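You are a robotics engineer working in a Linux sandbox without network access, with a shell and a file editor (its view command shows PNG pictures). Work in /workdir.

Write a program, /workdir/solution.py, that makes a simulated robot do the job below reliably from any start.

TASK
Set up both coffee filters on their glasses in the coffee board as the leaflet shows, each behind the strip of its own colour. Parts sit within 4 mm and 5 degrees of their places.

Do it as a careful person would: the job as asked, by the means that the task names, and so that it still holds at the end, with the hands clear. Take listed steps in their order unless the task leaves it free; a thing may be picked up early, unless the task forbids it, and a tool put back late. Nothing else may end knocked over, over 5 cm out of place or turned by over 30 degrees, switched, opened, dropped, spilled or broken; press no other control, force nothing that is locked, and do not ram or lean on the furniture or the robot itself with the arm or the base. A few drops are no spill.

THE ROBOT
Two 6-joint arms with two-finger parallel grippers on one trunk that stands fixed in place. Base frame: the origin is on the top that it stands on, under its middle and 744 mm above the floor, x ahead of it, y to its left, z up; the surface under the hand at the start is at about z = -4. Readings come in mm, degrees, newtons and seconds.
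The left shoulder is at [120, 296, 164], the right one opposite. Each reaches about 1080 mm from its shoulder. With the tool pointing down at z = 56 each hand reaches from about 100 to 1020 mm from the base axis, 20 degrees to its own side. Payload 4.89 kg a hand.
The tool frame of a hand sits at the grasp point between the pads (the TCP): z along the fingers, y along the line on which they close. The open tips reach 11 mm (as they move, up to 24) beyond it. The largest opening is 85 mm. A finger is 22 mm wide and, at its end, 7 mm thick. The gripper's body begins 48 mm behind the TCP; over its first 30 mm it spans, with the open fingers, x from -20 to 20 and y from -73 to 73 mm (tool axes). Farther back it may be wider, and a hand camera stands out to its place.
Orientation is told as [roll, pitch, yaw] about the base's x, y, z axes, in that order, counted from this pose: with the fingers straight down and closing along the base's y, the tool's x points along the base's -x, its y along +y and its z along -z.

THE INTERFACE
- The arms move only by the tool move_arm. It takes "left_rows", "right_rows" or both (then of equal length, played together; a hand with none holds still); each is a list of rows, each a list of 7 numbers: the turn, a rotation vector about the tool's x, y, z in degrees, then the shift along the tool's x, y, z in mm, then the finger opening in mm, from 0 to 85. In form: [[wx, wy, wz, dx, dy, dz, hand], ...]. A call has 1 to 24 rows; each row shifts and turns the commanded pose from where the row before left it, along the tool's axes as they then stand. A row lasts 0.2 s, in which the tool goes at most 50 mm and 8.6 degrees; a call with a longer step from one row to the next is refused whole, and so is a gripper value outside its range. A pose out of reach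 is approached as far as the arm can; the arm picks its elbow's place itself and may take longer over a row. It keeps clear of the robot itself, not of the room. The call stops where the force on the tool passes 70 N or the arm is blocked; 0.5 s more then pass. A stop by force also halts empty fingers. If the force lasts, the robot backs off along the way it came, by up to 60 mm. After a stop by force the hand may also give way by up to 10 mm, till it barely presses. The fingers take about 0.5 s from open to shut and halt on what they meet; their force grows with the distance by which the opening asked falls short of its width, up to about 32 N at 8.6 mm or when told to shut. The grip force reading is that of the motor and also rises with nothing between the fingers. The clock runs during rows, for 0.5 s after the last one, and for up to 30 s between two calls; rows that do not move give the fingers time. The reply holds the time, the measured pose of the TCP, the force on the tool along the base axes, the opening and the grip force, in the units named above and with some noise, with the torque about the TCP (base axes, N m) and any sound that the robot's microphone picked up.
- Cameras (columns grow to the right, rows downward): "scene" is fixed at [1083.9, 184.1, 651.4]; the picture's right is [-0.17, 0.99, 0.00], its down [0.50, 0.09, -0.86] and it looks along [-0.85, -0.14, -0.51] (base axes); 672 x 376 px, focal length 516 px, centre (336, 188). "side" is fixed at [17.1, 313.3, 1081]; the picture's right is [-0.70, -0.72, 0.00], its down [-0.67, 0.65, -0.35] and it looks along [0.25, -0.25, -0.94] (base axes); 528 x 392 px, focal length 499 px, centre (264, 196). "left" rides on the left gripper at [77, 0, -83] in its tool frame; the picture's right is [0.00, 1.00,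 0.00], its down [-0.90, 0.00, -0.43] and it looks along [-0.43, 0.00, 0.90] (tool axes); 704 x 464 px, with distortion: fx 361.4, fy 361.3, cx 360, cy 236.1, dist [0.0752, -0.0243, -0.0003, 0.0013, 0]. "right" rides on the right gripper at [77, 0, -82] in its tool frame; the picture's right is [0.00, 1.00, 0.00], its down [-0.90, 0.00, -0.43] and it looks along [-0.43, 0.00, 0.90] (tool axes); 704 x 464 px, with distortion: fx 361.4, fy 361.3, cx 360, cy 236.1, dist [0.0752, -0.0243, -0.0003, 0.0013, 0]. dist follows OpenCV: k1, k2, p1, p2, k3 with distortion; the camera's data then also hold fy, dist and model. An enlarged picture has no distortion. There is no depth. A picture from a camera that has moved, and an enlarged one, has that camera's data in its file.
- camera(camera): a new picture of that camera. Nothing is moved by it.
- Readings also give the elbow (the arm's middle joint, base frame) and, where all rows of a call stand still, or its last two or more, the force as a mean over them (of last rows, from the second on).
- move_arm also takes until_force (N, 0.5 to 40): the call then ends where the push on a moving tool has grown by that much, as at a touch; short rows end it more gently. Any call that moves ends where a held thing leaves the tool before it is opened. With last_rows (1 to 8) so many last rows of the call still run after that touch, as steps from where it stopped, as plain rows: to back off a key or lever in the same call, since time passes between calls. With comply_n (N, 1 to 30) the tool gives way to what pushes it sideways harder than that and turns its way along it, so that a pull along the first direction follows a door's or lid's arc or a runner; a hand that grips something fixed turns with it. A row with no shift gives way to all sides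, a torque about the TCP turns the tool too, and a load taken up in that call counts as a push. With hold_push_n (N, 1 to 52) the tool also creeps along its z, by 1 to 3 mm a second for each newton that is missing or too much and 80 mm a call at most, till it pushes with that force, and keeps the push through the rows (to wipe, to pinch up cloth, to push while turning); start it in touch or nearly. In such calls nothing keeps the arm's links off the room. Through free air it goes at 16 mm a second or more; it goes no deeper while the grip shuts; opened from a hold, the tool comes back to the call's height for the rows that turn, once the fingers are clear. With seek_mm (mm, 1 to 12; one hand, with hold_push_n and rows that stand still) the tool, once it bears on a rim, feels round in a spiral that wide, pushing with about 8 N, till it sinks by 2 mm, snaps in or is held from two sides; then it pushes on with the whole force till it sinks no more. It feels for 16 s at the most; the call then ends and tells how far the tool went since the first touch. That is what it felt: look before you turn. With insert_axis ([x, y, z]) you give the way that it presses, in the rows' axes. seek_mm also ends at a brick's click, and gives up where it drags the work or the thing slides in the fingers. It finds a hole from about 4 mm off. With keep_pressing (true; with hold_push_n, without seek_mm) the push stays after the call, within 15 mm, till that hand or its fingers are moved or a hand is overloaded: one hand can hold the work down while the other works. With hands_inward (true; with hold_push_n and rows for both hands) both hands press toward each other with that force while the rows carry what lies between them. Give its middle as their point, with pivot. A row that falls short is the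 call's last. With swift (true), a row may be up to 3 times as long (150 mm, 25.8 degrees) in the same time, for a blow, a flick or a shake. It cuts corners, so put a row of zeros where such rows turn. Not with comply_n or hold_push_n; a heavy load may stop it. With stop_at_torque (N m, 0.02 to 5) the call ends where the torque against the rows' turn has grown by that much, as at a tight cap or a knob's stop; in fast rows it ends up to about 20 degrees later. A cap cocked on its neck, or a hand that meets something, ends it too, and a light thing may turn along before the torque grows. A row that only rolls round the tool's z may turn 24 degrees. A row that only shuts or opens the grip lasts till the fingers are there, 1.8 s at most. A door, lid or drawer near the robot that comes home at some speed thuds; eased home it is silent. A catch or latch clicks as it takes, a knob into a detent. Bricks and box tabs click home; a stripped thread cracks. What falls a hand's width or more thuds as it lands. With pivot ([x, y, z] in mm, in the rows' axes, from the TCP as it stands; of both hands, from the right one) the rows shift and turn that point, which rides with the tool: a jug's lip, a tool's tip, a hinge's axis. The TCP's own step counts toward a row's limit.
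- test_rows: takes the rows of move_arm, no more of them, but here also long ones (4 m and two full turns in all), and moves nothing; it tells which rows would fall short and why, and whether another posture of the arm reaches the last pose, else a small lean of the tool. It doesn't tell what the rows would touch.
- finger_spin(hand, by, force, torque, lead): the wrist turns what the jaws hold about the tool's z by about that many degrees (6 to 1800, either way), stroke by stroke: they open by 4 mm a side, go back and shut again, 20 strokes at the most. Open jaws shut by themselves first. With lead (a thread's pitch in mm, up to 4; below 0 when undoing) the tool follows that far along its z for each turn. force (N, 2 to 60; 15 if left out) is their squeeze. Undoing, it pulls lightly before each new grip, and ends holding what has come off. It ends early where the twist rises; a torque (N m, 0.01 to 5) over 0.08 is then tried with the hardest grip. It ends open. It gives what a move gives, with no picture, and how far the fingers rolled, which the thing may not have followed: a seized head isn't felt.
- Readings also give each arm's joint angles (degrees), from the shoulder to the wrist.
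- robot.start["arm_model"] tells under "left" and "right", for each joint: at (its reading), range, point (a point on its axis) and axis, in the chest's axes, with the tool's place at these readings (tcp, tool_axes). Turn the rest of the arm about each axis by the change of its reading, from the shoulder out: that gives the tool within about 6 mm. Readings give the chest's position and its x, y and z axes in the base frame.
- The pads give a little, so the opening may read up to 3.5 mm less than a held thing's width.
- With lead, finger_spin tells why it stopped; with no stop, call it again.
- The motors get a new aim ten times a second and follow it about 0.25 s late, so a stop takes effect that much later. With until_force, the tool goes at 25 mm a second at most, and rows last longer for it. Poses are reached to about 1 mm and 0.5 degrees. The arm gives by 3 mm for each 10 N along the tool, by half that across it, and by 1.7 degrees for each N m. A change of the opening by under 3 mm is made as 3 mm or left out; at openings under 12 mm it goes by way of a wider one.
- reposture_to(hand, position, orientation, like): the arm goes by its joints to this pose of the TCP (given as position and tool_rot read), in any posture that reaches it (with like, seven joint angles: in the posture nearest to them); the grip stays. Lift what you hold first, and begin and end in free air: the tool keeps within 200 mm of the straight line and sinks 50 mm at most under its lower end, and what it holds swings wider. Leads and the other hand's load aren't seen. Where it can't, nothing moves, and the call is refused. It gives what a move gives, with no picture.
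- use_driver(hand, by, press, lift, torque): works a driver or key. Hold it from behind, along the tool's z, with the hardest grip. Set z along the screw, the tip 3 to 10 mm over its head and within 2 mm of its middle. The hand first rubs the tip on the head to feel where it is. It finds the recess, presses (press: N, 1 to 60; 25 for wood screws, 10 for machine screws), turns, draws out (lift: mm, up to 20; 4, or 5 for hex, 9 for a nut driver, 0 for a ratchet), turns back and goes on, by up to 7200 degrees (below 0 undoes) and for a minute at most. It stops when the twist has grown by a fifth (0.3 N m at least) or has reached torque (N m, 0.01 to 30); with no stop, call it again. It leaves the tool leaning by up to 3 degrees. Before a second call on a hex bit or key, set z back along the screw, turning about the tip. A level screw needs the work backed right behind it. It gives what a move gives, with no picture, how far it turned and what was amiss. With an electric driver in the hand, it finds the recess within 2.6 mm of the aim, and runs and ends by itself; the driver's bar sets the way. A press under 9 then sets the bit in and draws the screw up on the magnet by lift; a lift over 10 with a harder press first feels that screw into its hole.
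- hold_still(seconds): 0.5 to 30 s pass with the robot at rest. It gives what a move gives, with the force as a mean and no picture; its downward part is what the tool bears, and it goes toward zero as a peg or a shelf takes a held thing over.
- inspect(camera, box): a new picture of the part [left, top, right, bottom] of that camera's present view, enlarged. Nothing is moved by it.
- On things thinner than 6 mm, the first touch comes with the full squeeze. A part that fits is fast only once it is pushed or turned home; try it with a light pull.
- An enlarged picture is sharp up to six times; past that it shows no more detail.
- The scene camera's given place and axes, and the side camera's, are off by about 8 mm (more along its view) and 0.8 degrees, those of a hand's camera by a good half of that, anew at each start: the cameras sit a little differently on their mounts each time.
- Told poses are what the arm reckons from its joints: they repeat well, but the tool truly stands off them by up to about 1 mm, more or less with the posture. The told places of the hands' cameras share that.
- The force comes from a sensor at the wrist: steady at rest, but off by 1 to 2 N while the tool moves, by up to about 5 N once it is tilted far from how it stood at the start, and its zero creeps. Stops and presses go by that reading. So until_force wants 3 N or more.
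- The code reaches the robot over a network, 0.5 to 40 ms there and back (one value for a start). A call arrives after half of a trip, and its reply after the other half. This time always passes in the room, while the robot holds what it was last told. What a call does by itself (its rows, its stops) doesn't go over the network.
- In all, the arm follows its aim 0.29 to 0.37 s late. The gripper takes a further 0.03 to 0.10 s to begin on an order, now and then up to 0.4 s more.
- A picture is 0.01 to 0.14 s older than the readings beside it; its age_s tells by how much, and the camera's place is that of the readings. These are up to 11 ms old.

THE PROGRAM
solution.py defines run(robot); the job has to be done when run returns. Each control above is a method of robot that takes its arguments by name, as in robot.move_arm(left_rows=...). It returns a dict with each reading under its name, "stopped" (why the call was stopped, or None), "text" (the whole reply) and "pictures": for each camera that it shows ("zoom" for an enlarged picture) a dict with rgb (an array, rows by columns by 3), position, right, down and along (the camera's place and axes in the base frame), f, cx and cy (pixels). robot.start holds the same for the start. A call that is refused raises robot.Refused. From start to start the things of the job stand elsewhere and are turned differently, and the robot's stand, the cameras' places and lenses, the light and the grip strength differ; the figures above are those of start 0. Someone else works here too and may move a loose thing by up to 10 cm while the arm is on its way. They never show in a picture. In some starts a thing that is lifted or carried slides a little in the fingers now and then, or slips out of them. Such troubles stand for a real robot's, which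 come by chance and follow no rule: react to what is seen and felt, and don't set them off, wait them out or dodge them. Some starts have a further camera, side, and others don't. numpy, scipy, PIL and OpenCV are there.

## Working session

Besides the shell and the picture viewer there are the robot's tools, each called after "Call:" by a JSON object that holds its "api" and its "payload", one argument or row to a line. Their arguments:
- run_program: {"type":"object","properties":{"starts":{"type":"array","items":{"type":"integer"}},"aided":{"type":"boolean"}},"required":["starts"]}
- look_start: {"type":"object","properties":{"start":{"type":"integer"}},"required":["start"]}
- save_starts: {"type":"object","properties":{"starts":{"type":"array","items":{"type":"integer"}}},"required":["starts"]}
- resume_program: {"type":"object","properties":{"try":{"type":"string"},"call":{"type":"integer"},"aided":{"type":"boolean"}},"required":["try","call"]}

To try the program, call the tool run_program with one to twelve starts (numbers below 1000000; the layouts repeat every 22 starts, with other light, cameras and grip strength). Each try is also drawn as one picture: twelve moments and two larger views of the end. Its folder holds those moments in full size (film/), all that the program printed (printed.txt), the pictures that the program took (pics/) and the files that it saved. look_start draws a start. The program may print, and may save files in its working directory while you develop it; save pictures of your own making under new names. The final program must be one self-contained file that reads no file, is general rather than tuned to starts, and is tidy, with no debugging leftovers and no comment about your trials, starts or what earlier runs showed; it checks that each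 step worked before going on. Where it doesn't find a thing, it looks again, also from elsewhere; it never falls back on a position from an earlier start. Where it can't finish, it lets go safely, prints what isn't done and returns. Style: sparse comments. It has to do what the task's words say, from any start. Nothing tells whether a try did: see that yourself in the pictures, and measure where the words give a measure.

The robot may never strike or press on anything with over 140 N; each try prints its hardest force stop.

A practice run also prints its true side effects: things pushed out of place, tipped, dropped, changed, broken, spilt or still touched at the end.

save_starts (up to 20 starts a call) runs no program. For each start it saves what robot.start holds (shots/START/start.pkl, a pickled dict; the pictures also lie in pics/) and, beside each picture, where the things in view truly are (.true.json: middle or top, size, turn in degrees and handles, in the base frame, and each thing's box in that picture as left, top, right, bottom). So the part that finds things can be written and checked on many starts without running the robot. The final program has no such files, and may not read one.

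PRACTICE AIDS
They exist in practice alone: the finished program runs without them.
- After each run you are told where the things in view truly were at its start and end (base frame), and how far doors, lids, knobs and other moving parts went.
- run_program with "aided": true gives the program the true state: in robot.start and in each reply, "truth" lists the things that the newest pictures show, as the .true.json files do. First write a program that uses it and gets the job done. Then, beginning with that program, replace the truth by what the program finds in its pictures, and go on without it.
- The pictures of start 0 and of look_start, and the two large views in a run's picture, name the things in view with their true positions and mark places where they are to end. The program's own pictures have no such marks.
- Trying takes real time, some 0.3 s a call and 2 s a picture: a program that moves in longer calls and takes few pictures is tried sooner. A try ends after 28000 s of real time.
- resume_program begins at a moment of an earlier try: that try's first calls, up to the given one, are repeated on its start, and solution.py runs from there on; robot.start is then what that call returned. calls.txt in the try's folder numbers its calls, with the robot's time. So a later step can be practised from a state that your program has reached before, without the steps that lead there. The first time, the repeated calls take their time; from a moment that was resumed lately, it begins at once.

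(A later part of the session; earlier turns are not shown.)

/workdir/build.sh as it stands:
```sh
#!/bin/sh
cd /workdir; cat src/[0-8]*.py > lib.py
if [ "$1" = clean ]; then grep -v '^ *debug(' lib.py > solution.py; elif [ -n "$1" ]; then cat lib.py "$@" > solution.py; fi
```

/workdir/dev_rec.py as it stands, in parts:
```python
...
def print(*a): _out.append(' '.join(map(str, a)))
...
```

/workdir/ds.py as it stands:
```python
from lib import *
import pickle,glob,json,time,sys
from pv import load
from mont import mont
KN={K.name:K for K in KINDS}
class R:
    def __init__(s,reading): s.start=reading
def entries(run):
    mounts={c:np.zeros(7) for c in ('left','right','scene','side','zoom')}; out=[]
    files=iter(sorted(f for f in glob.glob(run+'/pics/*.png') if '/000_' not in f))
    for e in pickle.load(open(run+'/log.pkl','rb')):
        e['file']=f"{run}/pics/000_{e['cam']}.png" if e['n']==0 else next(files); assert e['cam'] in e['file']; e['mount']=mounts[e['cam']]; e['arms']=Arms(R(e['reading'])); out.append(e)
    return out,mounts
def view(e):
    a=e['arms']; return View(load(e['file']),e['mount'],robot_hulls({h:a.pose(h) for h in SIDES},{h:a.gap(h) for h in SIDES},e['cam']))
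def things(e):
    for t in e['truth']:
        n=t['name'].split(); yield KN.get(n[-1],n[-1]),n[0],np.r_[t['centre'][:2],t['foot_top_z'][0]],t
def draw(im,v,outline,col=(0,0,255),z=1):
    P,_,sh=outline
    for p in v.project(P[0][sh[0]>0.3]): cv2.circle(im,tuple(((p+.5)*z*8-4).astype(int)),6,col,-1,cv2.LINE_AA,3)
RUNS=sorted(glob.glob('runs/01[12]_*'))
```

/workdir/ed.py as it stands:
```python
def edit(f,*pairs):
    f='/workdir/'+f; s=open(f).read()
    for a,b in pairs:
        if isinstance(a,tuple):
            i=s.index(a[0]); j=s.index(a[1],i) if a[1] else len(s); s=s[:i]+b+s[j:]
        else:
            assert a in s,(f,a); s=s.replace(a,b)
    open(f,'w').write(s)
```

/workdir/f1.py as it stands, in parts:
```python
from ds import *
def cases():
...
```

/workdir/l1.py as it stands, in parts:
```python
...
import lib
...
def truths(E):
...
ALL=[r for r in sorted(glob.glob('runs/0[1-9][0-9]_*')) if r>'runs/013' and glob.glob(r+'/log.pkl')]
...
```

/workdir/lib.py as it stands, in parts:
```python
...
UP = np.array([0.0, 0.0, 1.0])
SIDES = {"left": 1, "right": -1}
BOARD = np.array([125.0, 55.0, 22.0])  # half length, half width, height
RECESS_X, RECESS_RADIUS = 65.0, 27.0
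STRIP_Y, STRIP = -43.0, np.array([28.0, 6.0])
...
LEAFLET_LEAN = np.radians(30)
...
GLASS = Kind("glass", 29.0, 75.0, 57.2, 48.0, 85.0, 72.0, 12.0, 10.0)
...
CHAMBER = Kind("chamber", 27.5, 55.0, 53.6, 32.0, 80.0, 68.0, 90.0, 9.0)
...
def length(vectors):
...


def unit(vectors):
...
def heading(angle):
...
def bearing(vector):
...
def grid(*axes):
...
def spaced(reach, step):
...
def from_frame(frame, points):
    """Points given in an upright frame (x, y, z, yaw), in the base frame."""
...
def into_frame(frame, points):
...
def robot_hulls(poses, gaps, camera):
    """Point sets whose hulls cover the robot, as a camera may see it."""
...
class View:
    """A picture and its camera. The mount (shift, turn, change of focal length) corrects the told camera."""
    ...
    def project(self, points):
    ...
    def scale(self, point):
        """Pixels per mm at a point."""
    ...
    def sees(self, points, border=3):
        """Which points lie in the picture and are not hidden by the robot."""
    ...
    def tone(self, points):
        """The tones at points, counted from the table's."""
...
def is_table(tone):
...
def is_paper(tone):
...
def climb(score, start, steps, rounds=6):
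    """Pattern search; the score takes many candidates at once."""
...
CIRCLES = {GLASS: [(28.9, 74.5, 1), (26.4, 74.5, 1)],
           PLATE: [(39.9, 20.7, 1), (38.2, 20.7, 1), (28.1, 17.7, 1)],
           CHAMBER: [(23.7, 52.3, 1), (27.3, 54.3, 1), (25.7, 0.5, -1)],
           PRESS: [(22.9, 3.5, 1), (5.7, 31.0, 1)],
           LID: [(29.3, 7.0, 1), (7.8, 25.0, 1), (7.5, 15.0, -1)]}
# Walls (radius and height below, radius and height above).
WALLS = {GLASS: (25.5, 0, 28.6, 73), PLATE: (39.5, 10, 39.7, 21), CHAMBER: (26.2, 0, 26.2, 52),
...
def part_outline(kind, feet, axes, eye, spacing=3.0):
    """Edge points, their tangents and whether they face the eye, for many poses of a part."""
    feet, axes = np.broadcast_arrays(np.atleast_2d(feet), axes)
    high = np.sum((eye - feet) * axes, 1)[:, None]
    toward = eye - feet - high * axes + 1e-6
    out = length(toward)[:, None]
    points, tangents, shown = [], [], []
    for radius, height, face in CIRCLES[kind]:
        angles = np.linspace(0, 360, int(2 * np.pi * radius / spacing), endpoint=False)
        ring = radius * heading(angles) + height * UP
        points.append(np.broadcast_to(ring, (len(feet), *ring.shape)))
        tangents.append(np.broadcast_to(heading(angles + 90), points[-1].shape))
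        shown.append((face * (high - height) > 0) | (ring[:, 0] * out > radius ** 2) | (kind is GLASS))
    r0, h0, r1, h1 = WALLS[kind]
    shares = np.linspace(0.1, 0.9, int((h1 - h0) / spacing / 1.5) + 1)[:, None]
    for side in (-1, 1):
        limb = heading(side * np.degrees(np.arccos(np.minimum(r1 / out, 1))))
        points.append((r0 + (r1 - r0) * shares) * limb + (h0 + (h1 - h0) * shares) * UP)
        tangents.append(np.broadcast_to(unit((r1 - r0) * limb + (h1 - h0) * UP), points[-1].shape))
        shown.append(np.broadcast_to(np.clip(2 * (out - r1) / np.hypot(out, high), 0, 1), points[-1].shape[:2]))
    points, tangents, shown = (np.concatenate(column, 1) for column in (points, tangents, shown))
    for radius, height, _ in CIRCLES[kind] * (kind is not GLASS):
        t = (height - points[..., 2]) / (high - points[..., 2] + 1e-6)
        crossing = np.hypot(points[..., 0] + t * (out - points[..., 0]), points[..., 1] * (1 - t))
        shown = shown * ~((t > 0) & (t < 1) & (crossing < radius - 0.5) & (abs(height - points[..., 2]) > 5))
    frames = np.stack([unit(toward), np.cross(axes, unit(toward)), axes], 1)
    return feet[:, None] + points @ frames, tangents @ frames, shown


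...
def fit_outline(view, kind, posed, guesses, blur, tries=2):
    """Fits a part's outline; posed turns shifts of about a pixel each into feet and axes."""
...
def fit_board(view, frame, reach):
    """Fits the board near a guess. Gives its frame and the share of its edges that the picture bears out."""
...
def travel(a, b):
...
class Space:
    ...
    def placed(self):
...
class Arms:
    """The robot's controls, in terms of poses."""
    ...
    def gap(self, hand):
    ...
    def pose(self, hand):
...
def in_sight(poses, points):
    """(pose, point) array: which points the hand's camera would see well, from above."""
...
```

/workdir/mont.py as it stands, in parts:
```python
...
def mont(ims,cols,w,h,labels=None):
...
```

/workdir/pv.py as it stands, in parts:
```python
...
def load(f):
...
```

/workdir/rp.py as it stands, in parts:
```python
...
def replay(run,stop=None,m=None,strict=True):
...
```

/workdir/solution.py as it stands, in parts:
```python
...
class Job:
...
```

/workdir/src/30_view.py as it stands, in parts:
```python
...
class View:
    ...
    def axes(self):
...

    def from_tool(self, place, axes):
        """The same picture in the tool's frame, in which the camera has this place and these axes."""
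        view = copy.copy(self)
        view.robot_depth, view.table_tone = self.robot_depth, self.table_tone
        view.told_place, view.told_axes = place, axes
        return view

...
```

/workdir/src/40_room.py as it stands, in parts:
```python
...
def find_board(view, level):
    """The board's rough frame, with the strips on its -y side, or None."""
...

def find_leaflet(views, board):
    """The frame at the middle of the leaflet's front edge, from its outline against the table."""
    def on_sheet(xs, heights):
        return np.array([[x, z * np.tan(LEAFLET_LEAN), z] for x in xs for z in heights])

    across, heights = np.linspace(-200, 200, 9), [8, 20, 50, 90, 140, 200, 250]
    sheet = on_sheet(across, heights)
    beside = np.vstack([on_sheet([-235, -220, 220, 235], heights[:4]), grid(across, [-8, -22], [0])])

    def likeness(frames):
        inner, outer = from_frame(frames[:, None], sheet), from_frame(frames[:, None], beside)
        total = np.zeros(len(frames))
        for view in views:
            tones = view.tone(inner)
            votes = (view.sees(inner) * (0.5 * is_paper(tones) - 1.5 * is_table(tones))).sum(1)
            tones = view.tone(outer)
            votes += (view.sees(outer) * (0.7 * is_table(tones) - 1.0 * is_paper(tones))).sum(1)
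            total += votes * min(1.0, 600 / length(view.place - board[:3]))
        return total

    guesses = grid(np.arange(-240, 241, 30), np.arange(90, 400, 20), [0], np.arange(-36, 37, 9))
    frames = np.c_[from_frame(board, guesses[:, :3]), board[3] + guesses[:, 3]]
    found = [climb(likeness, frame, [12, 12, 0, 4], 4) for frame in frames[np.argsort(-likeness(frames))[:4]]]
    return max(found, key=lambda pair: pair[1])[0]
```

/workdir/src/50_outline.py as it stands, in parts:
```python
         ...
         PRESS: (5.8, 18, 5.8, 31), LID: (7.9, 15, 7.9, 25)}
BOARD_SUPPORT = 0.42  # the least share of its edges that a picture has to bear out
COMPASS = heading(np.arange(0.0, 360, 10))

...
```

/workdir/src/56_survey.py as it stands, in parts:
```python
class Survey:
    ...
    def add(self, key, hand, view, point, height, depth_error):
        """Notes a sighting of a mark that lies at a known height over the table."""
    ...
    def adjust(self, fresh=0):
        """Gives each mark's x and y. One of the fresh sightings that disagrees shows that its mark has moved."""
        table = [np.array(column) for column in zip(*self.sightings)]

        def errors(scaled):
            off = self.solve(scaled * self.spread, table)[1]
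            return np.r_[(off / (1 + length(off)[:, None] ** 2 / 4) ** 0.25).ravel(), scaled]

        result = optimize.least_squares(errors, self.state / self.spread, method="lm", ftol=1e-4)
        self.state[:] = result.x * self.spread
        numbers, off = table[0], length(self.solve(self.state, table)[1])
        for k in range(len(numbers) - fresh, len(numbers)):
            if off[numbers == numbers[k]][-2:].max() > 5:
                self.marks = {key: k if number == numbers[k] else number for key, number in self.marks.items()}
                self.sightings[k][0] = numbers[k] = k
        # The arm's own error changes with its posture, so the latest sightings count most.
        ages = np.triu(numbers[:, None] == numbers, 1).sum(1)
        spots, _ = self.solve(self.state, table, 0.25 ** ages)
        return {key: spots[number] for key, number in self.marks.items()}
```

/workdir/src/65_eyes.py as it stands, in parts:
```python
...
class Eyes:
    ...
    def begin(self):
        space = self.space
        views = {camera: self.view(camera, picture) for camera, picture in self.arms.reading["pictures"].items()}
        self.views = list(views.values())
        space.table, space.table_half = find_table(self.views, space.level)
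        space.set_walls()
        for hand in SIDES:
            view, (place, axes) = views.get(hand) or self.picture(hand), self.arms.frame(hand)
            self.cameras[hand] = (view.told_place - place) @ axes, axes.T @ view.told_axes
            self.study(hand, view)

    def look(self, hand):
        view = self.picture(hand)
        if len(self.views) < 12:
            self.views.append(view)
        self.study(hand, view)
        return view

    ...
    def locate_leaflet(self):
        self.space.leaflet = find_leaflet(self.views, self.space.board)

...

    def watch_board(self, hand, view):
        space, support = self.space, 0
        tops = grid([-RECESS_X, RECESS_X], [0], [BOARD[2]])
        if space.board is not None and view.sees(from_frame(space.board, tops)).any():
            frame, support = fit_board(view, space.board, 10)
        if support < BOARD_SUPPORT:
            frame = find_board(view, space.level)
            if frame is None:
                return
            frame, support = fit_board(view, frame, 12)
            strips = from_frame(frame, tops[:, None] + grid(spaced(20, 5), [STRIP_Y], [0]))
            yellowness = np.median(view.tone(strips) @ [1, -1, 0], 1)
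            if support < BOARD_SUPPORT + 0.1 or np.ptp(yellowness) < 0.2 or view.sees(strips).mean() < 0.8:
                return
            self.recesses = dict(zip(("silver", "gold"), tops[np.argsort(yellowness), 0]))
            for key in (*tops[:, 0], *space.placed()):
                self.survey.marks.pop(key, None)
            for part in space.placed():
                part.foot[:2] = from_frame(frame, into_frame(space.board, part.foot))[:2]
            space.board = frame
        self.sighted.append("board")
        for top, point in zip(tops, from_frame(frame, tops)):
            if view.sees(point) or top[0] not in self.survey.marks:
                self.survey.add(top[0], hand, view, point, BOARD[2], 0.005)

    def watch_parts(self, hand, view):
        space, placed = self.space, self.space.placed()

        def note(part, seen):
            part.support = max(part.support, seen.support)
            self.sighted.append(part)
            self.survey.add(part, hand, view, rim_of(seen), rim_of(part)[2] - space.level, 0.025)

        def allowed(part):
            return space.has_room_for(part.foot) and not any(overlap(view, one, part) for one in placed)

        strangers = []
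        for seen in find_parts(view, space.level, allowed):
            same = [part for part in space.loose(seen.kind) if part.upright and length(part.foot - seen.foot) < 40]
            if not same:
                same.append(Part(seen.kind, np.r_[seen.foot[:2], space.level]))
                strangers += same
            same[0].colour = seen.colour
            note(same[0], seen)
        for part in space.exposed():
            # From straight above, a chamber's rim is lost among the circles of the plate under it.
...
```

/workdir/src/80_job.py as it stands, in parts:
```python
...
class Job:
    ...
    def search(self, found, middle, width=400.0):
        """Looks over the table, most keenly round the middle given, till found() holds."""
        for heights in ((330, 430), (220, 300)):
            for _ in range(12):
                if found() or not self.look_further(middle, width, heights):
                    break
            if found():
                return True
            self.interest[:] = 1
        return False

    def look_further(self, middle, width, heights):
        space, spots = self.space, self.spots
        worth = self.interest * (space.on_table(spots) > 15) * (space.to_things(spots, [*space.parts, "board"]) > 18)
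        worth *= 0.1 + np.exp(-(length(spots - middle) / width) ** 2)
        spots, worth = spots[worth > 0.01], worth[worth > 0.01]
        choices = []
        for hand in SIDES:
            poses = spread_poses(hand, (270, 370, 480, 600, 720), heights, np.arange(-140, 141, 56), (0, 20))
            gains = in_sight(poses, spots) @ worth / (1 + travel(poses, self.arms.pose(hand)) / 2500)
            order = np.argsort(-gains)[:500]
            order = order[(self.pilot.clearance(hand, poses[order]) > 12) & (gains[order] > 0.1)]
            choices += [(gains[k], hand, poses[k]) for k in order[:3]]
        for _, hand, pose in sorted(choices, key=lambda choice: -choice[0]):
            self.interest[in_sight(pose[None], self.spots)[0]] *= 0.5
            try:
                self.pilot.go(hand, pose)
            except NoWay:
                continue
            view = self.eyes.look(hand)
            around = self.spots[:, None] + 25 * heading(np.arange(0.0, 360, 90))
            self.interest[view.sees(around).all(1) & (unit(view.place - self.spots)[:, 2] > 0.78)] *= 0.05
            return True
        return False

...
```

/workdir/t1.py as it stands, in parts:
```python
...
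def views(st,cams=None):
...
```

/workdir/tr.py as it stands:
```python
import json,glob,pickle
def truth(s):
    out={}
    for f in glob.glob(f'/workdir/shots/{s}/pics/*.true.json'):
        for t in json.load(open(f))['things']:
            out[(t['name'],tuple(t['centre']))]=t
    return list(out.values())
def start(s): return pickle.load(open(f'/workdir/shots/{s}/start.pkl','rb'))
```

View /workdir/v/a.png

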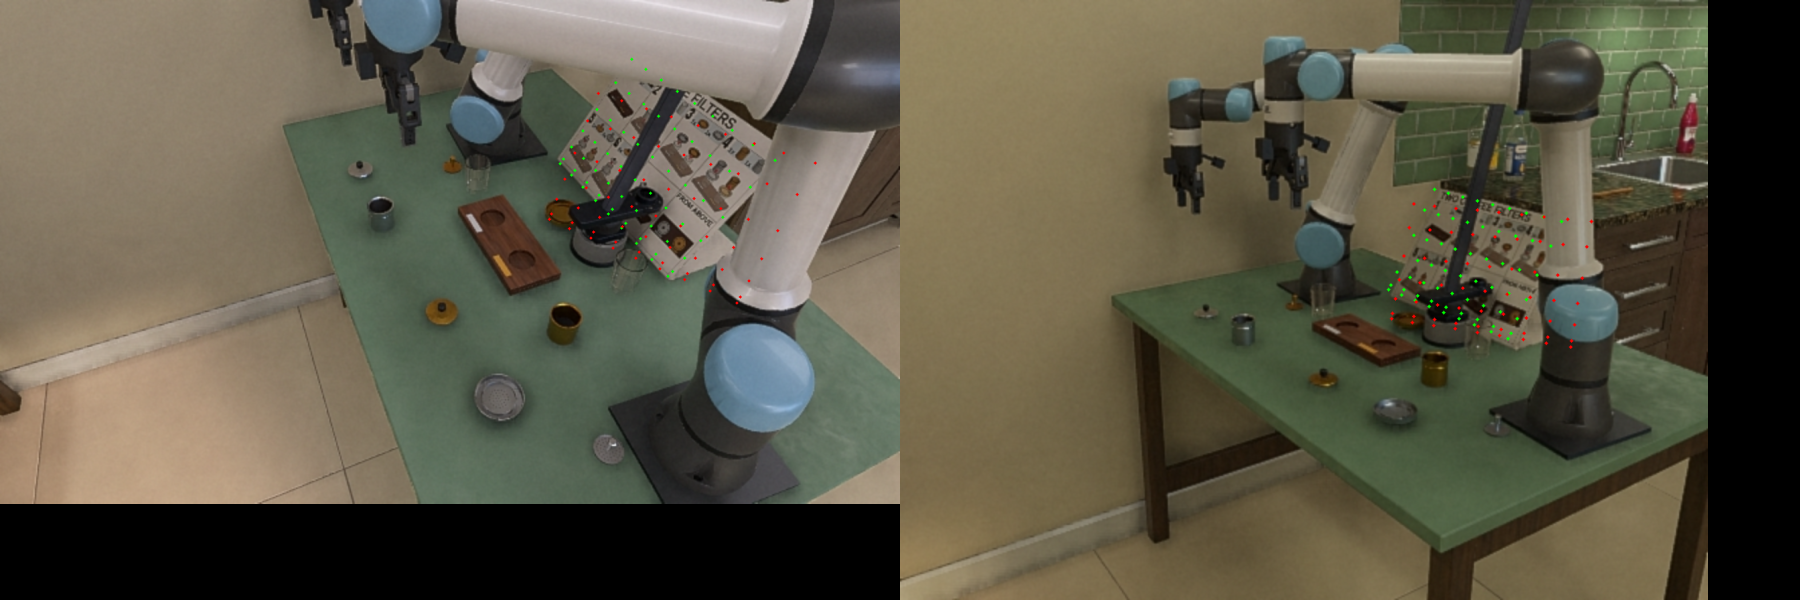

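```bash
cd /workdir && export OMP_NUM_THREADS=1 && cat > l2.py <<'E'
from l1 import *
import tr,os
from multiprocessing import Pool
def find(views, board, table, half, W):
    def on_sheet(xs, heights): return np.array([[x, z * np.tan(LEAFLET_LEAN), z] for x in xs for z in heights])
    across, heights = np.linspace(-200, 200, 9), [8, 20, 50, 90, 140, 200, 250]
    sheet = on_sheet(across, heights)
    beside = np.vstack([on_sheet([-235, -220, 220, 235], heights[:4]), grid(across, [-8, -22], [0])])
    def likeness(frames):
        inner, outer = from_frame(frames[:, None], sheet), from_frame(frames[:, None], beside)
        total = np.zeros(len(frames))
        for view in views:
            tones = view.tone(inner); s=view.sees(inner); paper=(s*is_paper(tones)).sum(1)
            votes = W[0]*paper - 1.5*(s*is_table(tones)).sum(1)
            tones = view.tone(outer); s=view.sees(outer)
            votes += W[1]*np.minimum((s*is_table(tones)).sum(1),W[3]*paper) - W[2]*(s*is_paper(tones)).sum(1)
            total += votes * min(1.0, 600 / length(view.place - board[:3]))
        return total
    guesses = grid(np.arange(-240, 241, 30), np.arange(90, 400, 20), [0], np.arange(-36, 37, 9))
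    frames = np.c_[from_frame(board, guesses[:, :3]), board[3] + guesses[:, 3]]
    L=likeness(frames)
    found = [climb(likeness, frame, [12, 12, 0, 4], 4) for frame in frames[np.argsort(-L)[:4]]]
    g,s=max(found, key=lambda pair: pair[1])
    far=(length(frames[:,:2]-g[:2])>70)|(abs(frames[:,3]-g[3])>17)
    return g,1-L[far].max()/s
WS=[(.5,.7,1,99),(.5,.7,1,1),(.5,.7,.5,.5),(.5,.2,.5,1),(.5,0,.3,1)]
def one(c):
    if isinstance(c,str):
        E,M=entries(c); board,f=truths(E); V=[view(e) for e in E if e['n']==0 or 'look' in e['where']][:12]
    else:
        st=tr.start(c); a=Arms(R(st)); board,f=truths([{'truth':tr.truth(c)}])
        V=[View(p,np.zeros(7),robot_hulls({h:a.pose(h) for h in SIDES},{h:a.gap(h) for h in SIDES},k)) for k,p in st['pictures'].items()]
    if f is None: return None
    out=[]
    for W in WS:
        g,mg=find(V,board,0,0,W); out.append((length(from_frame(g,grid([-210,210],[0],[0]))-from_frame(f,grid([-210,210],[0],[0]))).max(),mg))
    return c,out
def safe(c):
    try: return one(c)
    except KeyError: return None
if __name__=='__main__':
  for S in (ALL,sorted(map(int,os.listdir('shots')))):
    res=[r for r in Pool(2).map(safe,S) if r]; A=np.array([r[1] for r in res])
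    for k,W in enumerate(WS): print(W,len(A),'med',np.median(A[:,k,0]).round(),'worst',[(res[i][0],int(A[i,k,0])) for i in np.argsort(-A[:,k,0])[:4]],'margin',np.sort(A[:,k,1])[:4]*100)
E
time python l2.py
```

```text
(0.5, 0.7, 1, 99) 22 med 5.0 worst [('runs/015_start99', 11), ('runs/013_start67', 8), ('runs/014_start75', 7), ('runs/015_start88', 6)] margin [44.6 47.5 48.9 52.3]
(0.5, 0.7, 1, 1) 22 med 5.0 worst [('runs/015_start99', 8), ('runs/015_start102', 8), ('runs/014_start75', 7), ('runs/015_start103', 7)] margin [40.8 46.7 48.4 51.7]
(0.5, 0.7, 0.5, 0.5) 22 med 5.0 worst [('runs/015_start99', 8), ('runs/013_start67', 7), ('runs/014_start73', 7), ('runs/014_start75', 7)] margin [40.9 44.6 46.2 47.6]
(0.5, 0.2, 0.5, 1) 22 med 4.0 worst [('runs/013_start67', 9), ('runs/015_start99', 8), ('runs/014_start73', 7), ('runs/015_start88', 6)] margin [48.3 52.9 55.5 55.7]
(0.5, 0, 0.3, 1) 22 med 5.0 worst [('runs/015_start95', 8), ('runs/015_start99', 8), ('runs/014_start73', 7), ('runs/015_start94', 7)] margin [40.2 45.3 47.9 48.9]
(0.5, 0.7, 1, 99) 47 med 8.0 worst [(36, 17), (5, 17), (9, 17), (10, 16)] margin [36.1 41.  42.4 43.3]
(0.5, 0.7, 1, 1) 47 med 8.0 worst [(5, 17), (7, 17), (9, 17), (10, 16)] margin [35.  43.2 43.4 48.2]
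(0.5, 0.7, 0.5, 0.5) 47 med 8.0 worst [(23, 21), (440053, 17), (10, 16), (36, 14)] margin [25.3 35.7 36.6 39. ]
(0.5, 0.2, 0.5, 1) 47 med 9.0 worst [(3, 17), (10, 16), (7, 15), (440053, 15)] margin [35.9 41.5 43.1 43.2]
(0.5, 0, 0.3, 1) 47 med 8.0 worst [(37, 61), (10, 16), (23, 16), (7, 15)] margin [28.1 29.1 29.5 30.1]
real	1m18.227s
user	2m9.441s
sys	0m14.472s
```

```bash
cd /workdir && export OMP_NUM_THREADS=1 && python - <<'E'
from ed import edit
edit('src/40_room.py',(("            tones = view.tone(inner)\n","            total += votes"),
'''            tones, seen = view.tone(inner), view.sees(inner)
            paper = (seen & is_paper(tones)).sum(1)
            votes = paper - 3.0 * (seen & is_table(tones)).sum(1)
            tones, seen = view.tone(outer), view.sees(outer)
            votes += 0.4 * np.minimum((seen & is_table(tones)).sum(1), paper) - (seen & is_paper(tones)).sum(1)
'''))
E
./build.sh; cat > a1.py <<'E'
from l1 import *
from multiprocessing import Pool
np.set_printoptions(precision=2)
tops = grid([-RECESS_X, RECESS_X], [0], [BOARD[2]])
def one(run):
    E,M=entries(run); board,f=truths(E); out=[]
    for e in [e for e in E if e['cam'] in SIDES and e['tag']=='' and (e['n']==0 or 'look' in e['where'])]:
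        v=view(e)
        if not v.sees(from_frame(board,tops)).any(): continue
        for flip in (0,180):
            fr,s=fit_board(v,board+[0,0,0,flip],10)
            P=from_frame(fr, tops[:, None] + grid(spaced(20, 5), [STRIP_Y], [0])); Q=from_frame(fr, tops[:, None] + grid(spaced(20, 5), [STRIP_Y+11], [0]))
            if v.sees(P).mean()<0.8: continue
            y=np.median(v.tone(P) @ [1, -1, 0], 1); l=np.median((v.tone(P)-v.tone(Q))[...,2],1)
            out.append((flip,s,np.ptp(y),l.min()))
    return out
A=np.array(sum(Pool(2).map(one,ALL),[]))
for flip in (0,180):
    B=A[A[:,0]==flip]; print(len(B)); print(np.percentile(B[:,1:],[0,1,5,50,95,99,100],axis=0).T)
E
python a1.py
```

```text
196
[[0.85 0.85 0.88 0.92 0.94 0.95 0.95]
 [0.76 0.83 0.89 1.11 1.43 1.63 1.73]
 [0.41 0.44 0.5  0.68 0.78 0.8  0.86]]
188
[[ 0.66  0.69  0.71  0.75  0.78  0.79  0.79]
 [ 0.    0.    0.01  0.08  0.32  0.49  0.63]
 [-0.12 -0.09 -0.07 -0.03  0.02  0.04  0.07]]
```

```bash
cd /workdir && export OMP_NUM_THREADS=1 && cat > mv.py <<'E'
import pickle,glob,sys,numpy as np
for run in sorted(glob.glob('runs/'+sys.argv[1]+'*')):
    if not glob.glob(run+'/log.pkl'): continue
    last={}
    for e in pickle.load(open(run+'/log.pkl','rb')):
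        for t in e['truth'] or []:
            n=t['name']; c=np.array(t['centre'])
            if 'glass' in n:
                if t['foot_top_z'][0]>2 or all(np.linalg.norm(c-q[0])>8 for k,q in last.items() if 'glass' in k) is False: continue
                n=f'glass{sum("glass" in k for k in last)}'
                if n>'glass1' and abs(c[2]-last['glass0'][0][2])<2: print(run[5:],n,c,e['n'],e['tag'])
            if n in last and np.linalg.norm(c-last[n][0])>4 and abs(c[2]-last[n][0][2])<2 and t['foot_top_z'][0]<4:
                d={h:np.round(np.array(e['reading'][h+'_position'])-last[n][0]) for h in ('left','right')}
                print(run[5:],n,last[n][0],'->',c-last[n][0],'calls',last[n][1],e['n'],e['tag'],min(d.values(),key=np.linalg.norm))
            last[n]=(c,e['n'])
E
python mv.py '01[2-5]'
```

```text
014_start66 gold filter lid [ 230. -269.    9.] -> [-5.  8.  0.] calls 214 221 silver plate [ 32.  13. 140.]
014_start66 glass2 [ 366. -234.   33.] 296 gold glass
014_start68 glass2 [ 271. -264.   31.] 249 gold glass
014_start68 glass3 [294. 115.  31.] 429 silver glass
014_start68 glass4 [ 281. -258.   31.] 453 gold glass
014_start70 glass2 [342. 152.  37.] 260 silver glass
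014_start73 glass2 [302. 154.  29.] 256 silver glass
014_start73 glass3 [ 321. -222.   29.] 277 gold glass
014_start73 gold filter lid [ 154. -165.    5.] -> [ 6. 72.  0.] calls 311 316 gold lid [ 0.  0. 25.]
014_start75 gold filter chamber [ 182. -321.   27.] -> [ 55. -15.   0.] calls 155 160 gold chamber [-1. -0. 25.]
014_start75 glass2 [207. 131.  37.] 222 silver glass
014_start75 glass3 [ 260. -212.   37.] 245 gold glass
014_start75 silver filter chamber [202. 229.  26.] -> [ 8. 15.  0.] calls 437 442 silver glass [  12. -176.  117.]
015_start102 silver filter plate [ 446. -208.    7.] -> [-33.  67.   0.] calls 103 108 silver plate [-1.  1.  6.]
015_start98 silver filter plate [ 251. -385.    2.] -> [-7. 95.  0.] calls 97 102 silver plate [ 0. -0.  8.]
```

```bash
cd /workdir && cp runs/015_start96/solution.py solution.py && cat >> solution.py <<'E'
import faulthandler
_run2 = run
def run(robot):
    f = open('fault.txt', 'w'); faulthandler.enable(f); faulthandler.dump_traceback_later(150, file=f)
    Job.run = Job.get_bearings
    _run2(robot)
E
ls -la --time-style=full-iso runs/015_start96 runs/015_start88 | cut -c24-
```

```text
nt    4096 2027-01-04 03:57:44.358308459 +0000 .
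nt    4096 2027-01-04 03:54:54.010745298 +0000 ..
nt    2816 1970-01-01 00:00:00.000000000 +0000 calls.txt
nt    4096 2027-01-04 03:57:44.338308458 +0000 film
nt 1395650 1970-01-01 00:00:00.000000000 +0000 film.png
nt   78771 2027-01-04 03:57:32.087285500 +0000 log.pkl
nt    5028 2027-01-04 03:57:32.087430290 +0000 out.txt
nt    4096 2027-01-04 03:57:17.890399415 +0000 pics
nt       0 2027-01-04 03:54:33.723384557 +0000 printed.txt
nt  517418 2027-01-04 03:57:32.084884466 +0000 replies.pkl
nt   85568 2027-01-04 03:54:33.419858095 +0000 solution.py



nt    4096 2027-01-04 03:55:49.154302952 +0000 .
nt    4096 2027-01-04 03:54:54.010745298 +0000 ..
nt     604 1970-01-01 00:00:00.000000000 +0000 calls.txt
nt    4096 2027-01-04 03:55:49.138302951 +0000 film
nt 1215339 1970-01-01 00:00:00.000000000 +0000 film.png
nt    4096 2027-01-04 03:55:41.245542503 +0000 pics
nt       0 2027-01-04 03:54:36.982351823 +0000 printed.txt
nt   85568 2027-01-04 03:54:36.580085454 +0000 solution.py
```

Call:
{"api": "run_program", "payload": {
  "starts": [96],
  "aided": true
}}

```text
start 96: the program ran to its end; ended at 65 s after 43 calls; force stops 0; side effects: none; picture: runs/016_start96/film.png
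truly, at the start (base frame, mm): coffee glass middle [363.0, 110.0, 37.0], turned -91.0 degrees; silver filter plate middle [333.0, -403.0, 10.0], turned -19.0 degrees; silver filter chamber middle [192.0, 414.0, 27.0], turned 38.0 degrees; silver filter press middle [156.0, -140.0, 15.0], turned 17.0 degrees; silver filter lid middle [420.0, 272.0, 13.0], turned 39.0 degrees; coffee glass middle [366.0, -278.0, 37.0], turned -94.0 degrees; gold filter plate middle [231.0, 134.0, 10.0], turned -117.0 degrees; gold filter chamber middle [424.0, -97.0, 27.0], turned -179.0 degrees; gold filter press middle [462.0, -3.0, 15.0], turned 111.0 degrees; gold filter lid middle [189.0, -290.0, 13.0], turned 61.0 degrees; coffee filter leaflet middle [634.0, 49.0, 132.0], turned -89.0 degrees
truly, at the end (base frame, mm): coffee glass middle [363.0, 110.0, 37.0], turned -91.0 degrees; silver filter plate middle [333.0, -403.0, 10.0], turned -19.0 degrees; silver filter chamber middle [192.0, 414.0, 27.0], turned 38.0 degrees; silver filter press middle [156.0, -140.0, 15.0], turned 17.0 degrees; silver filter lid middle [420.0, 272.0, 13.0], turned 39.0 degrees; coffee glass middle [366.0, -278.0, 37.0], turned -94.0 degrees; gold filter plate middle [231.0, 134.0, 10.0], turned -117.0 degrees; gold filter chamber middle [424.0, -97.0, 27.0], turned -179.0 degrees; gold filter press middle [462.0, -3.0, 15.0], turned 111.0 degrees; gold filter lid middle [189.0, -290.0, 13.0], turned 61.0 degrees; coffee board middle [295.0, -83.0, 10.0], turned -89.0 degrees
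```

```bash
cd /workdir && export OMP_NUM_THREADS=1 && python - <<'E'
from ed import edit
edit('src/56_survey.py',(', method="lm", ftol=1e-4',', ftol=1e-4'))
edit('src/40_room.py',('''def find_leaflet(''','''def read_strips(view, board):
    """The x of each colour's recess in the board's frame, or None unless both strips are plain to see."""
    xs = np.array([-RECESS_X, RECESS_X])
    strips, wood = (from_frame(board, [grid(x + spaced(20, 5), [y], [BOARD[2]]) for x in xs])
                    for y in (STRIP_Y, STRIP_Y + 11))
    yellowness = np.median(view.tone(strips) @ [1, -1, 0], 1)
    lift = np.median((view.tone(strips) - view.tone(wood))[..., 2], 1)
    if view.sees(strips).mean() < 0.8 or lift.min() < 0.22 or np.ptp(yellowness) < 0.4:
        return None
    return dict(zip(("silver", "gold"), xs[np.argsort(yellowness)]))


def find_leaflet('''))
edit('src/50_outline.py',('BOARD_SUPPORT = 0.42  # the least share of its edges that a picture has to bear out\n',''))
edit('src/65_eyes.py',(("    def watch_board(","    def watch_parts("),'''    def watch_board(self, hand, view):
        space, support = self.space, 0.0
        tops = grid([-RECESS_X, RECESS_X], [0], [BOARD[2]])
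        if space.board is not None and view.sees(from_frame(space.board, tops)).any():
            frame, support = fit_board(view, space.board, 10)
        guess = find_board(view, space.level) if support < 0.6 else None
        if guess is not None:
            elsewhere, better = fit_board(view, guess, 12)
            if better > max(0.6, support + 0.15) and read_strips(view, elsewhere):
                frame, support, self.recesses = elsewhere, better, read_strips(view, elsewhere)
                self.move_board(frame)
        if support > 0.45:
            self.sighted.append("board")
            for top, point in zip(tops, from_frame(frame, tops)):
                if view.sees(point) or top[0] not in self.survey.marks:
                    self.survey.add(top[0], hand, view, point, BOARD[2], 0.005)

    def move_board(self, frame):
        space = self.space
        for key in (*self.recesses.values(), *space.placed()):
            self.survey.marks.pop(key, None)
        for part in space.placed():
            part.foot[:2] = from_frame(frame, into_frame(space.board, part.foot))[:2]
        space.board = frame

'''),
('''        self.views = list(views.values())
''','''        self.views = [view.bare() for view in views.values()]
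'''),
("            self.views.append(view)\n","            self.views.append(view.bare())\n"))
edit('src/30_view.py',('''    def from_tool(self, place, axes):
        """The same picture in the tool's frame, in which the camera has this place and these axes."""
        view = copy.copy(self)
        view.robot_depth, view.table_tone = self.robot_depth, self.table_tone
''','''    def bare(self):
        """A copy that does not share the bulky edge images."""
        view = copy.copy(self)
        view.tensors = {}
        return view

    def from_tool(self, place, axes):
        """The same picture in the tool's frame, in which the camera has this place and these axes."""
        view = copy.copy(self)
        view.robot_depth, view.table_tone = self.robot_depth, self.table_tone
'''))
edit('src/80_job.py',("            gains = in_sight(poses, spots) @ worth / (1 + travel(poses, self.arms.pose(hand)) / 2500)\n",
'''            gains = np.concatenate([in_sight(some, spots) @ worth for some in np.array_split(poses, 30)])
            gains /= 1 + travel(poses, self.arms.pose(hand)) / 2500
'''))
E
./build.sh; cat > a1.py <<'E'
from rp import *
import resource,lib,time
rss=lambda: resource.getrusage(0).ru_maxrss//1024
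print(rss())
def wrapm(c,n):
    f=getattr(c,n)
    def g(*a,**k):
        r0=rss(); o=f(*a,**k)
        if rss()>r0+5: print(n,rss())
        return o
    setattr(c,n,g)
for n in ('find_table','find_board','find_leaflet','find_parts','fit_board'): wrapm(lib,n)
wrapm(lib.Job,'look_further'); wrapm(lib.Imprint,'follow'); wrapm(lib.Space,'clearance')
t=time.time(); m,job,r=replay('runs/015_start100',None,lib,False); print(rss(),time.time()-t,r.n)
E
python a1.py
```

```text
93
find_table 135
find_board 153
fit_board 179
find_parts 214
find_parts 226
find_parts 254
find_parts 269
look_further 269
The lid of the silver filter: there is no seat under it.
diverged at 305: test_rows for camera
271 39.39198088645935 305
```

```bash
cd /workdir && export OMP_NUM_THREADS=1 && python - <<'E'
from f1 import *
C=list(cases()); print(len(C)); print(next(t for e,v,k,t in C if k is GLASS)); print(next(t for e,v,k,t in C if k is CHAMBER))
ims=[];lab=[]
for e,v,k,t in C:
    if k in (GLASS,CHAMBER):
        c=np.array(t['centre']); r=int(v.scale(c)*62); ims.append(cv2.getRectSubPix(v.rgb[:,:,::-1].copy(),(2*r,2*r),tuple(v.project(c)))); lab.append(f"{k.name} {t['tilt']}")
o=np.argsort([l.split()[0] for l in lab],kind='stable'); cv2.imwrite('v/a.png',mont([ims[i] for i in o],8,230,230))
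E
```

```text
42
{'name': 'coffee glass', 'centre': [419.0, -93.0, 26.0], 'size': [58.0, 58.0, 75.0], 'yaw': 97.0, 'tilt': 87, 'foot_top_z': [-7.0, 59.0]}
{'name': 'silver filter chamber', 'centre': [301.0, 279.0, 23.0], 'size': [55.0, 55.0, 55.0], 'yaw': 82.0, 'tilt': 88, 'foot_top_z': [-17.0, 62.0]}
```

View /workdir/v/a.png

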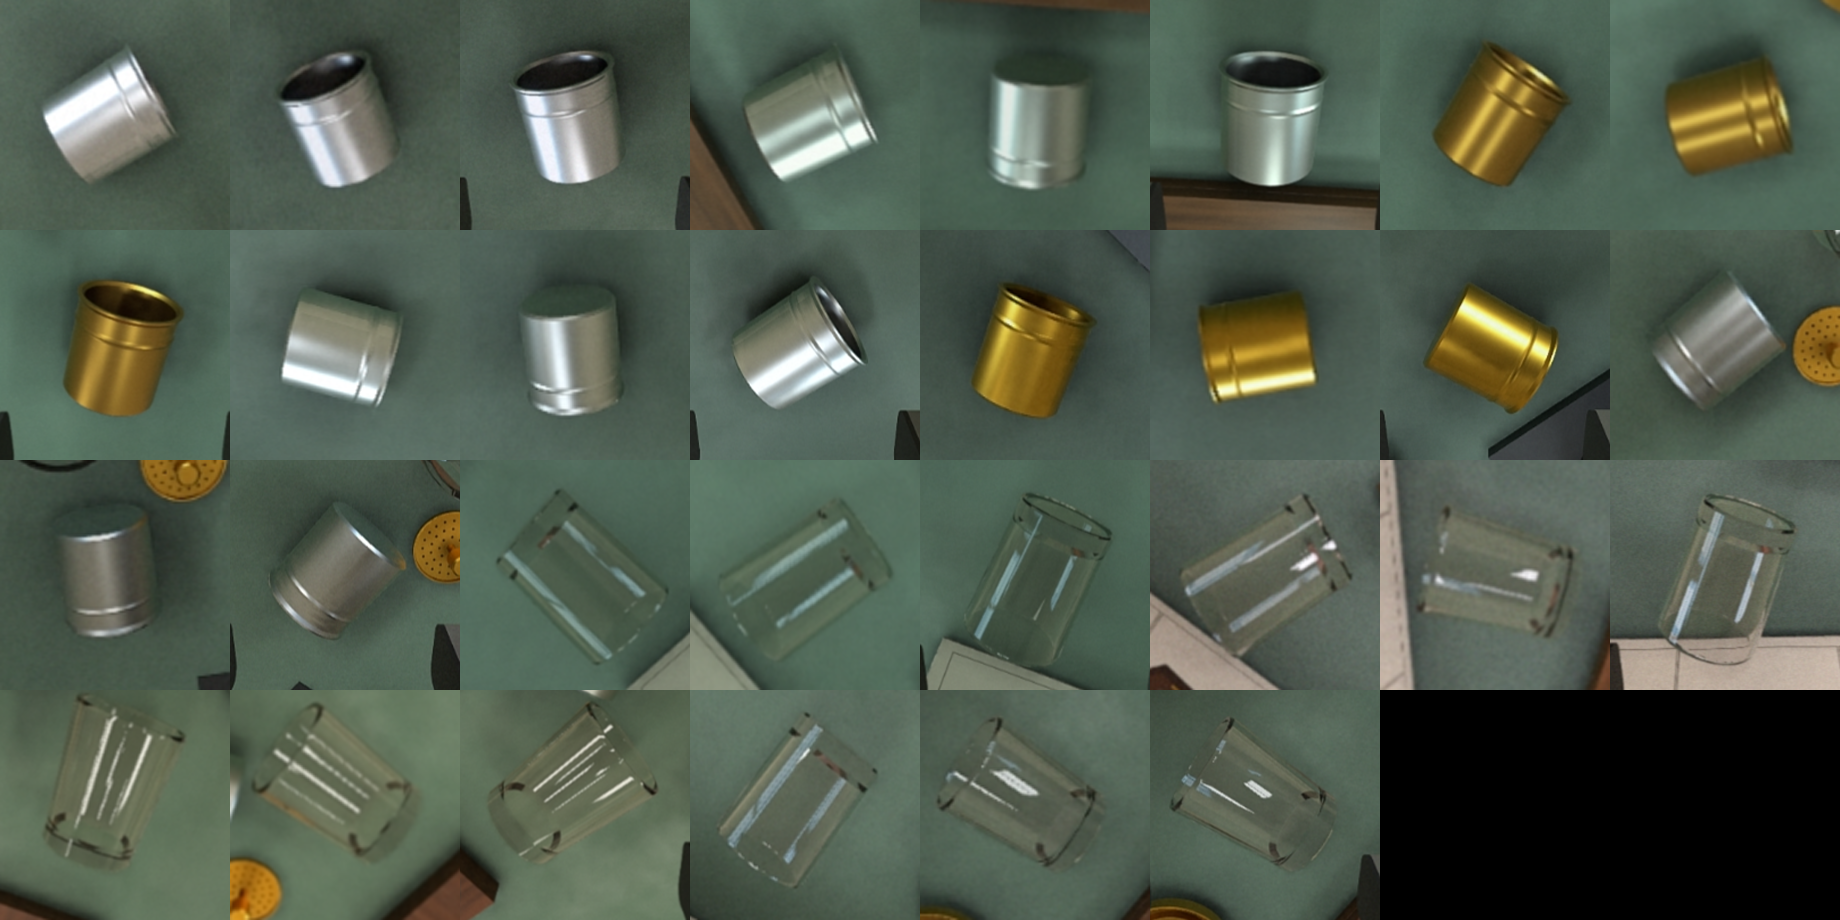

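```bash
cd /workdir && export OMP_NUM_THREADS=1 && python - <<'E'
from ed import edit
edit('src/50_outline.py',('# Walls (radius','''# Those that show as well when the part has fallen on its side.
SIDE_CIRCLES = {GLASS: [(25.3, 0.3, -1), (24.0, 12.0, 1)], CHAMBER: [(26.6, 39.0, 0), (26.6, 41.0, 0)]}
# Walls (radius'''),
('''    for radius, height, face in CIRCLES[kind]:
        angles''','''    for radius, height, face in CIRCLES[kind] + (SIDE_CIRCLES[kind] if axes[0, 2] < 0.5 else []):
        angles'''))
E
./build.sh; cat > f2.py <<'E'
from f1 import *
import lib
np.set_printoptions(precision=1,suppress=True,linewidth=170)
def fit_lying(view, kind, middle, reach, bearings):
    scale = view.scale(middle)
    def posed(shifts):
        axes = unit(heading(1.6 * shifts[:, 2] / scale) + 0.04 * UP)
        return middle + shifts * [1, 1, 0] / scale - kind.height / 2 * axes, axes
    offsets = spaced(reach * scale, 3)
    return fit_outline(view, kind, posed, grid(offsets, offsets, bearings * scale / 1.6), 1.6, 6)
if __name__=='__main__':
  ims=[];lab=[];rng=np.random.default_rng(0)
  for e,v,k,t in sorted(cases(),key=lambda c:c[2].name):
    if k in (GLASS,CHAMBER):
        c=np.array(t['centre']); t0=time.time(); p=fit_lying(v,k,c+rng.uniform(-8,8,3)*[1,1,0],20,np.arange(0,360.,8)); dt=time.time()-t0
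        mid=p.foot+k.height/2*p.axis; q=fit_lying(v,k,mid,8,bearing(-p.axis)+spaced(4,4))
        im=cv2.resize(v.rgb[:,:,::-1],None,fx=2,fy=2); draw(im,v,part_outline(k,p.foot,p.axis,v.place),z=2)
        r=int(v.scale(c)*124); ims.append(cv2.getRectSubPix(im,(2*r,2*r),tuple(2*v.project(c)))); lab.append(f"{bearing(p.axis):.0f} {p.support:.2f} {q.support:.2f} {dt:.1f}s")
  cv2.imwrite('v/a.png',mont(ims,8,230,230,lab))
E
python f2.py
```

```text
(no output)
```

View /workdir/v/a.png

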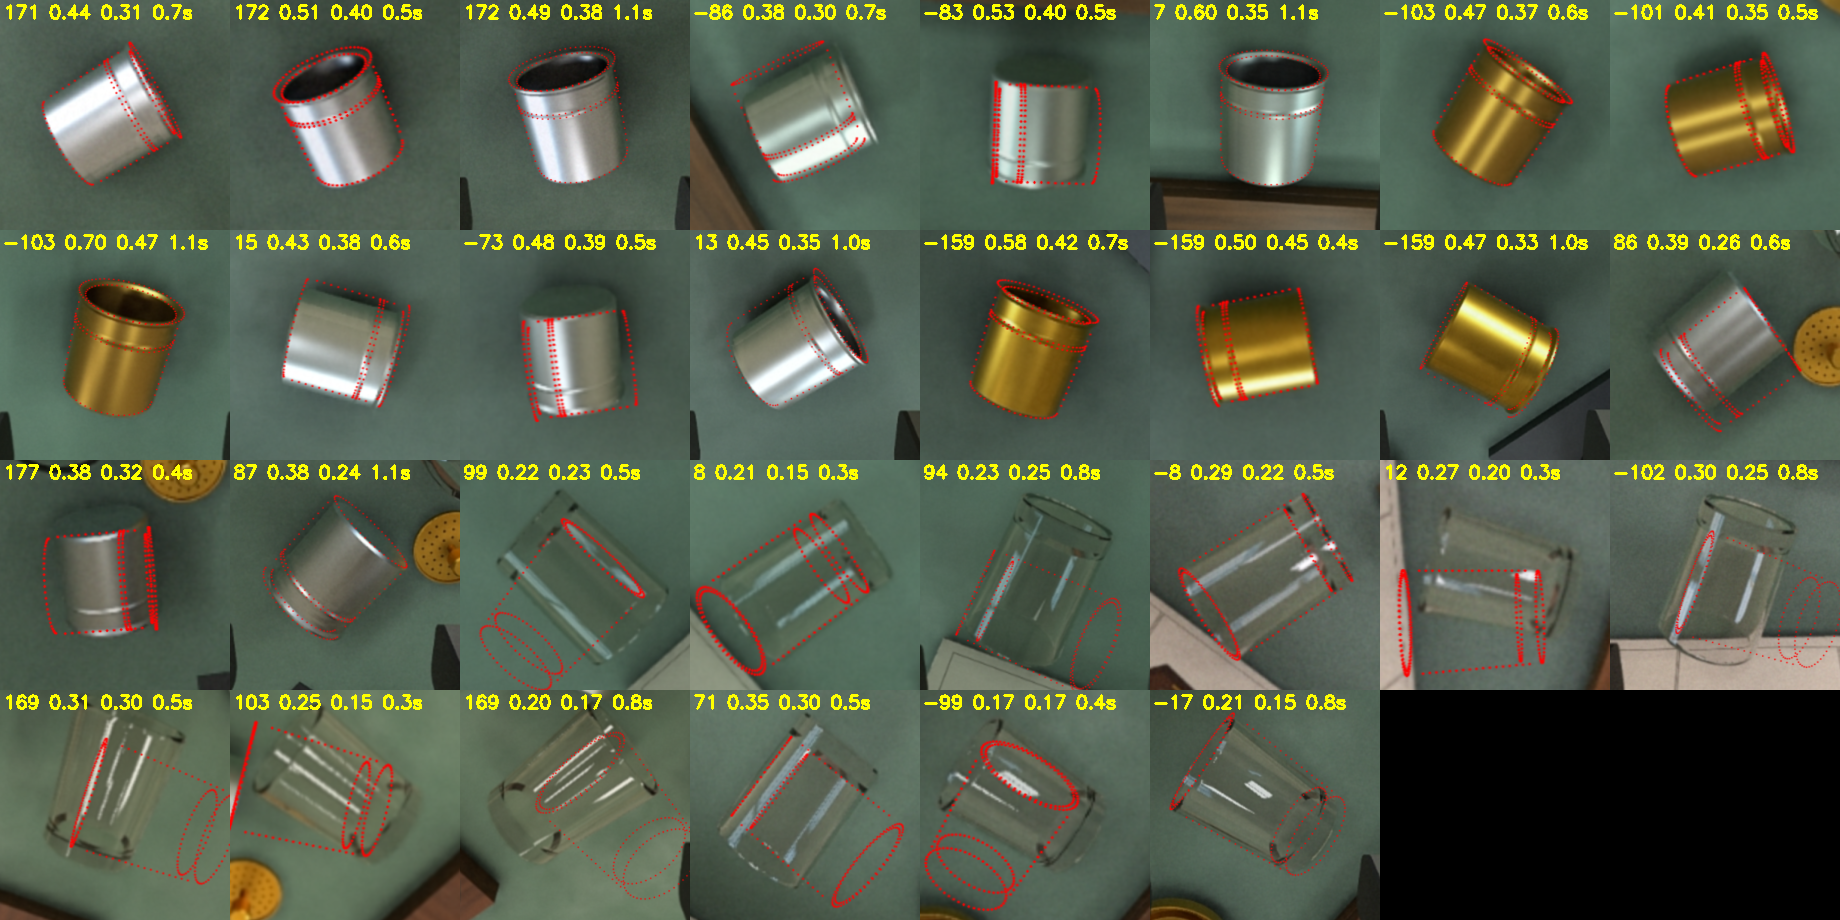

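```bash
cd /workdir && export OMP_NUM_THREADS=1 && cat > a1.py <<'E'
from f1 import *
ims=[]
for e,v,k,t in sorted(cases(),key=lambda c:c[2].name):
    if k in (GLASS,CHAMBER):
        c=np.array(t['centre']); r=int(v.scale(c)*75); red=(v.tones-v.table_tone)[...,0]
        ims.append(cv2.applyColorMap(cv2.getRectSubPix(np.clip(60+red*900,0,255).astype(np.uint8),(2*r,2*r),tuple(v.project(c))),cv2.COLORMAP_VIRIDIS))
cv2.imwrite('v/a.png',mont(ims,10,170,170))
E
python a1.py
```

```text
(no output)
```

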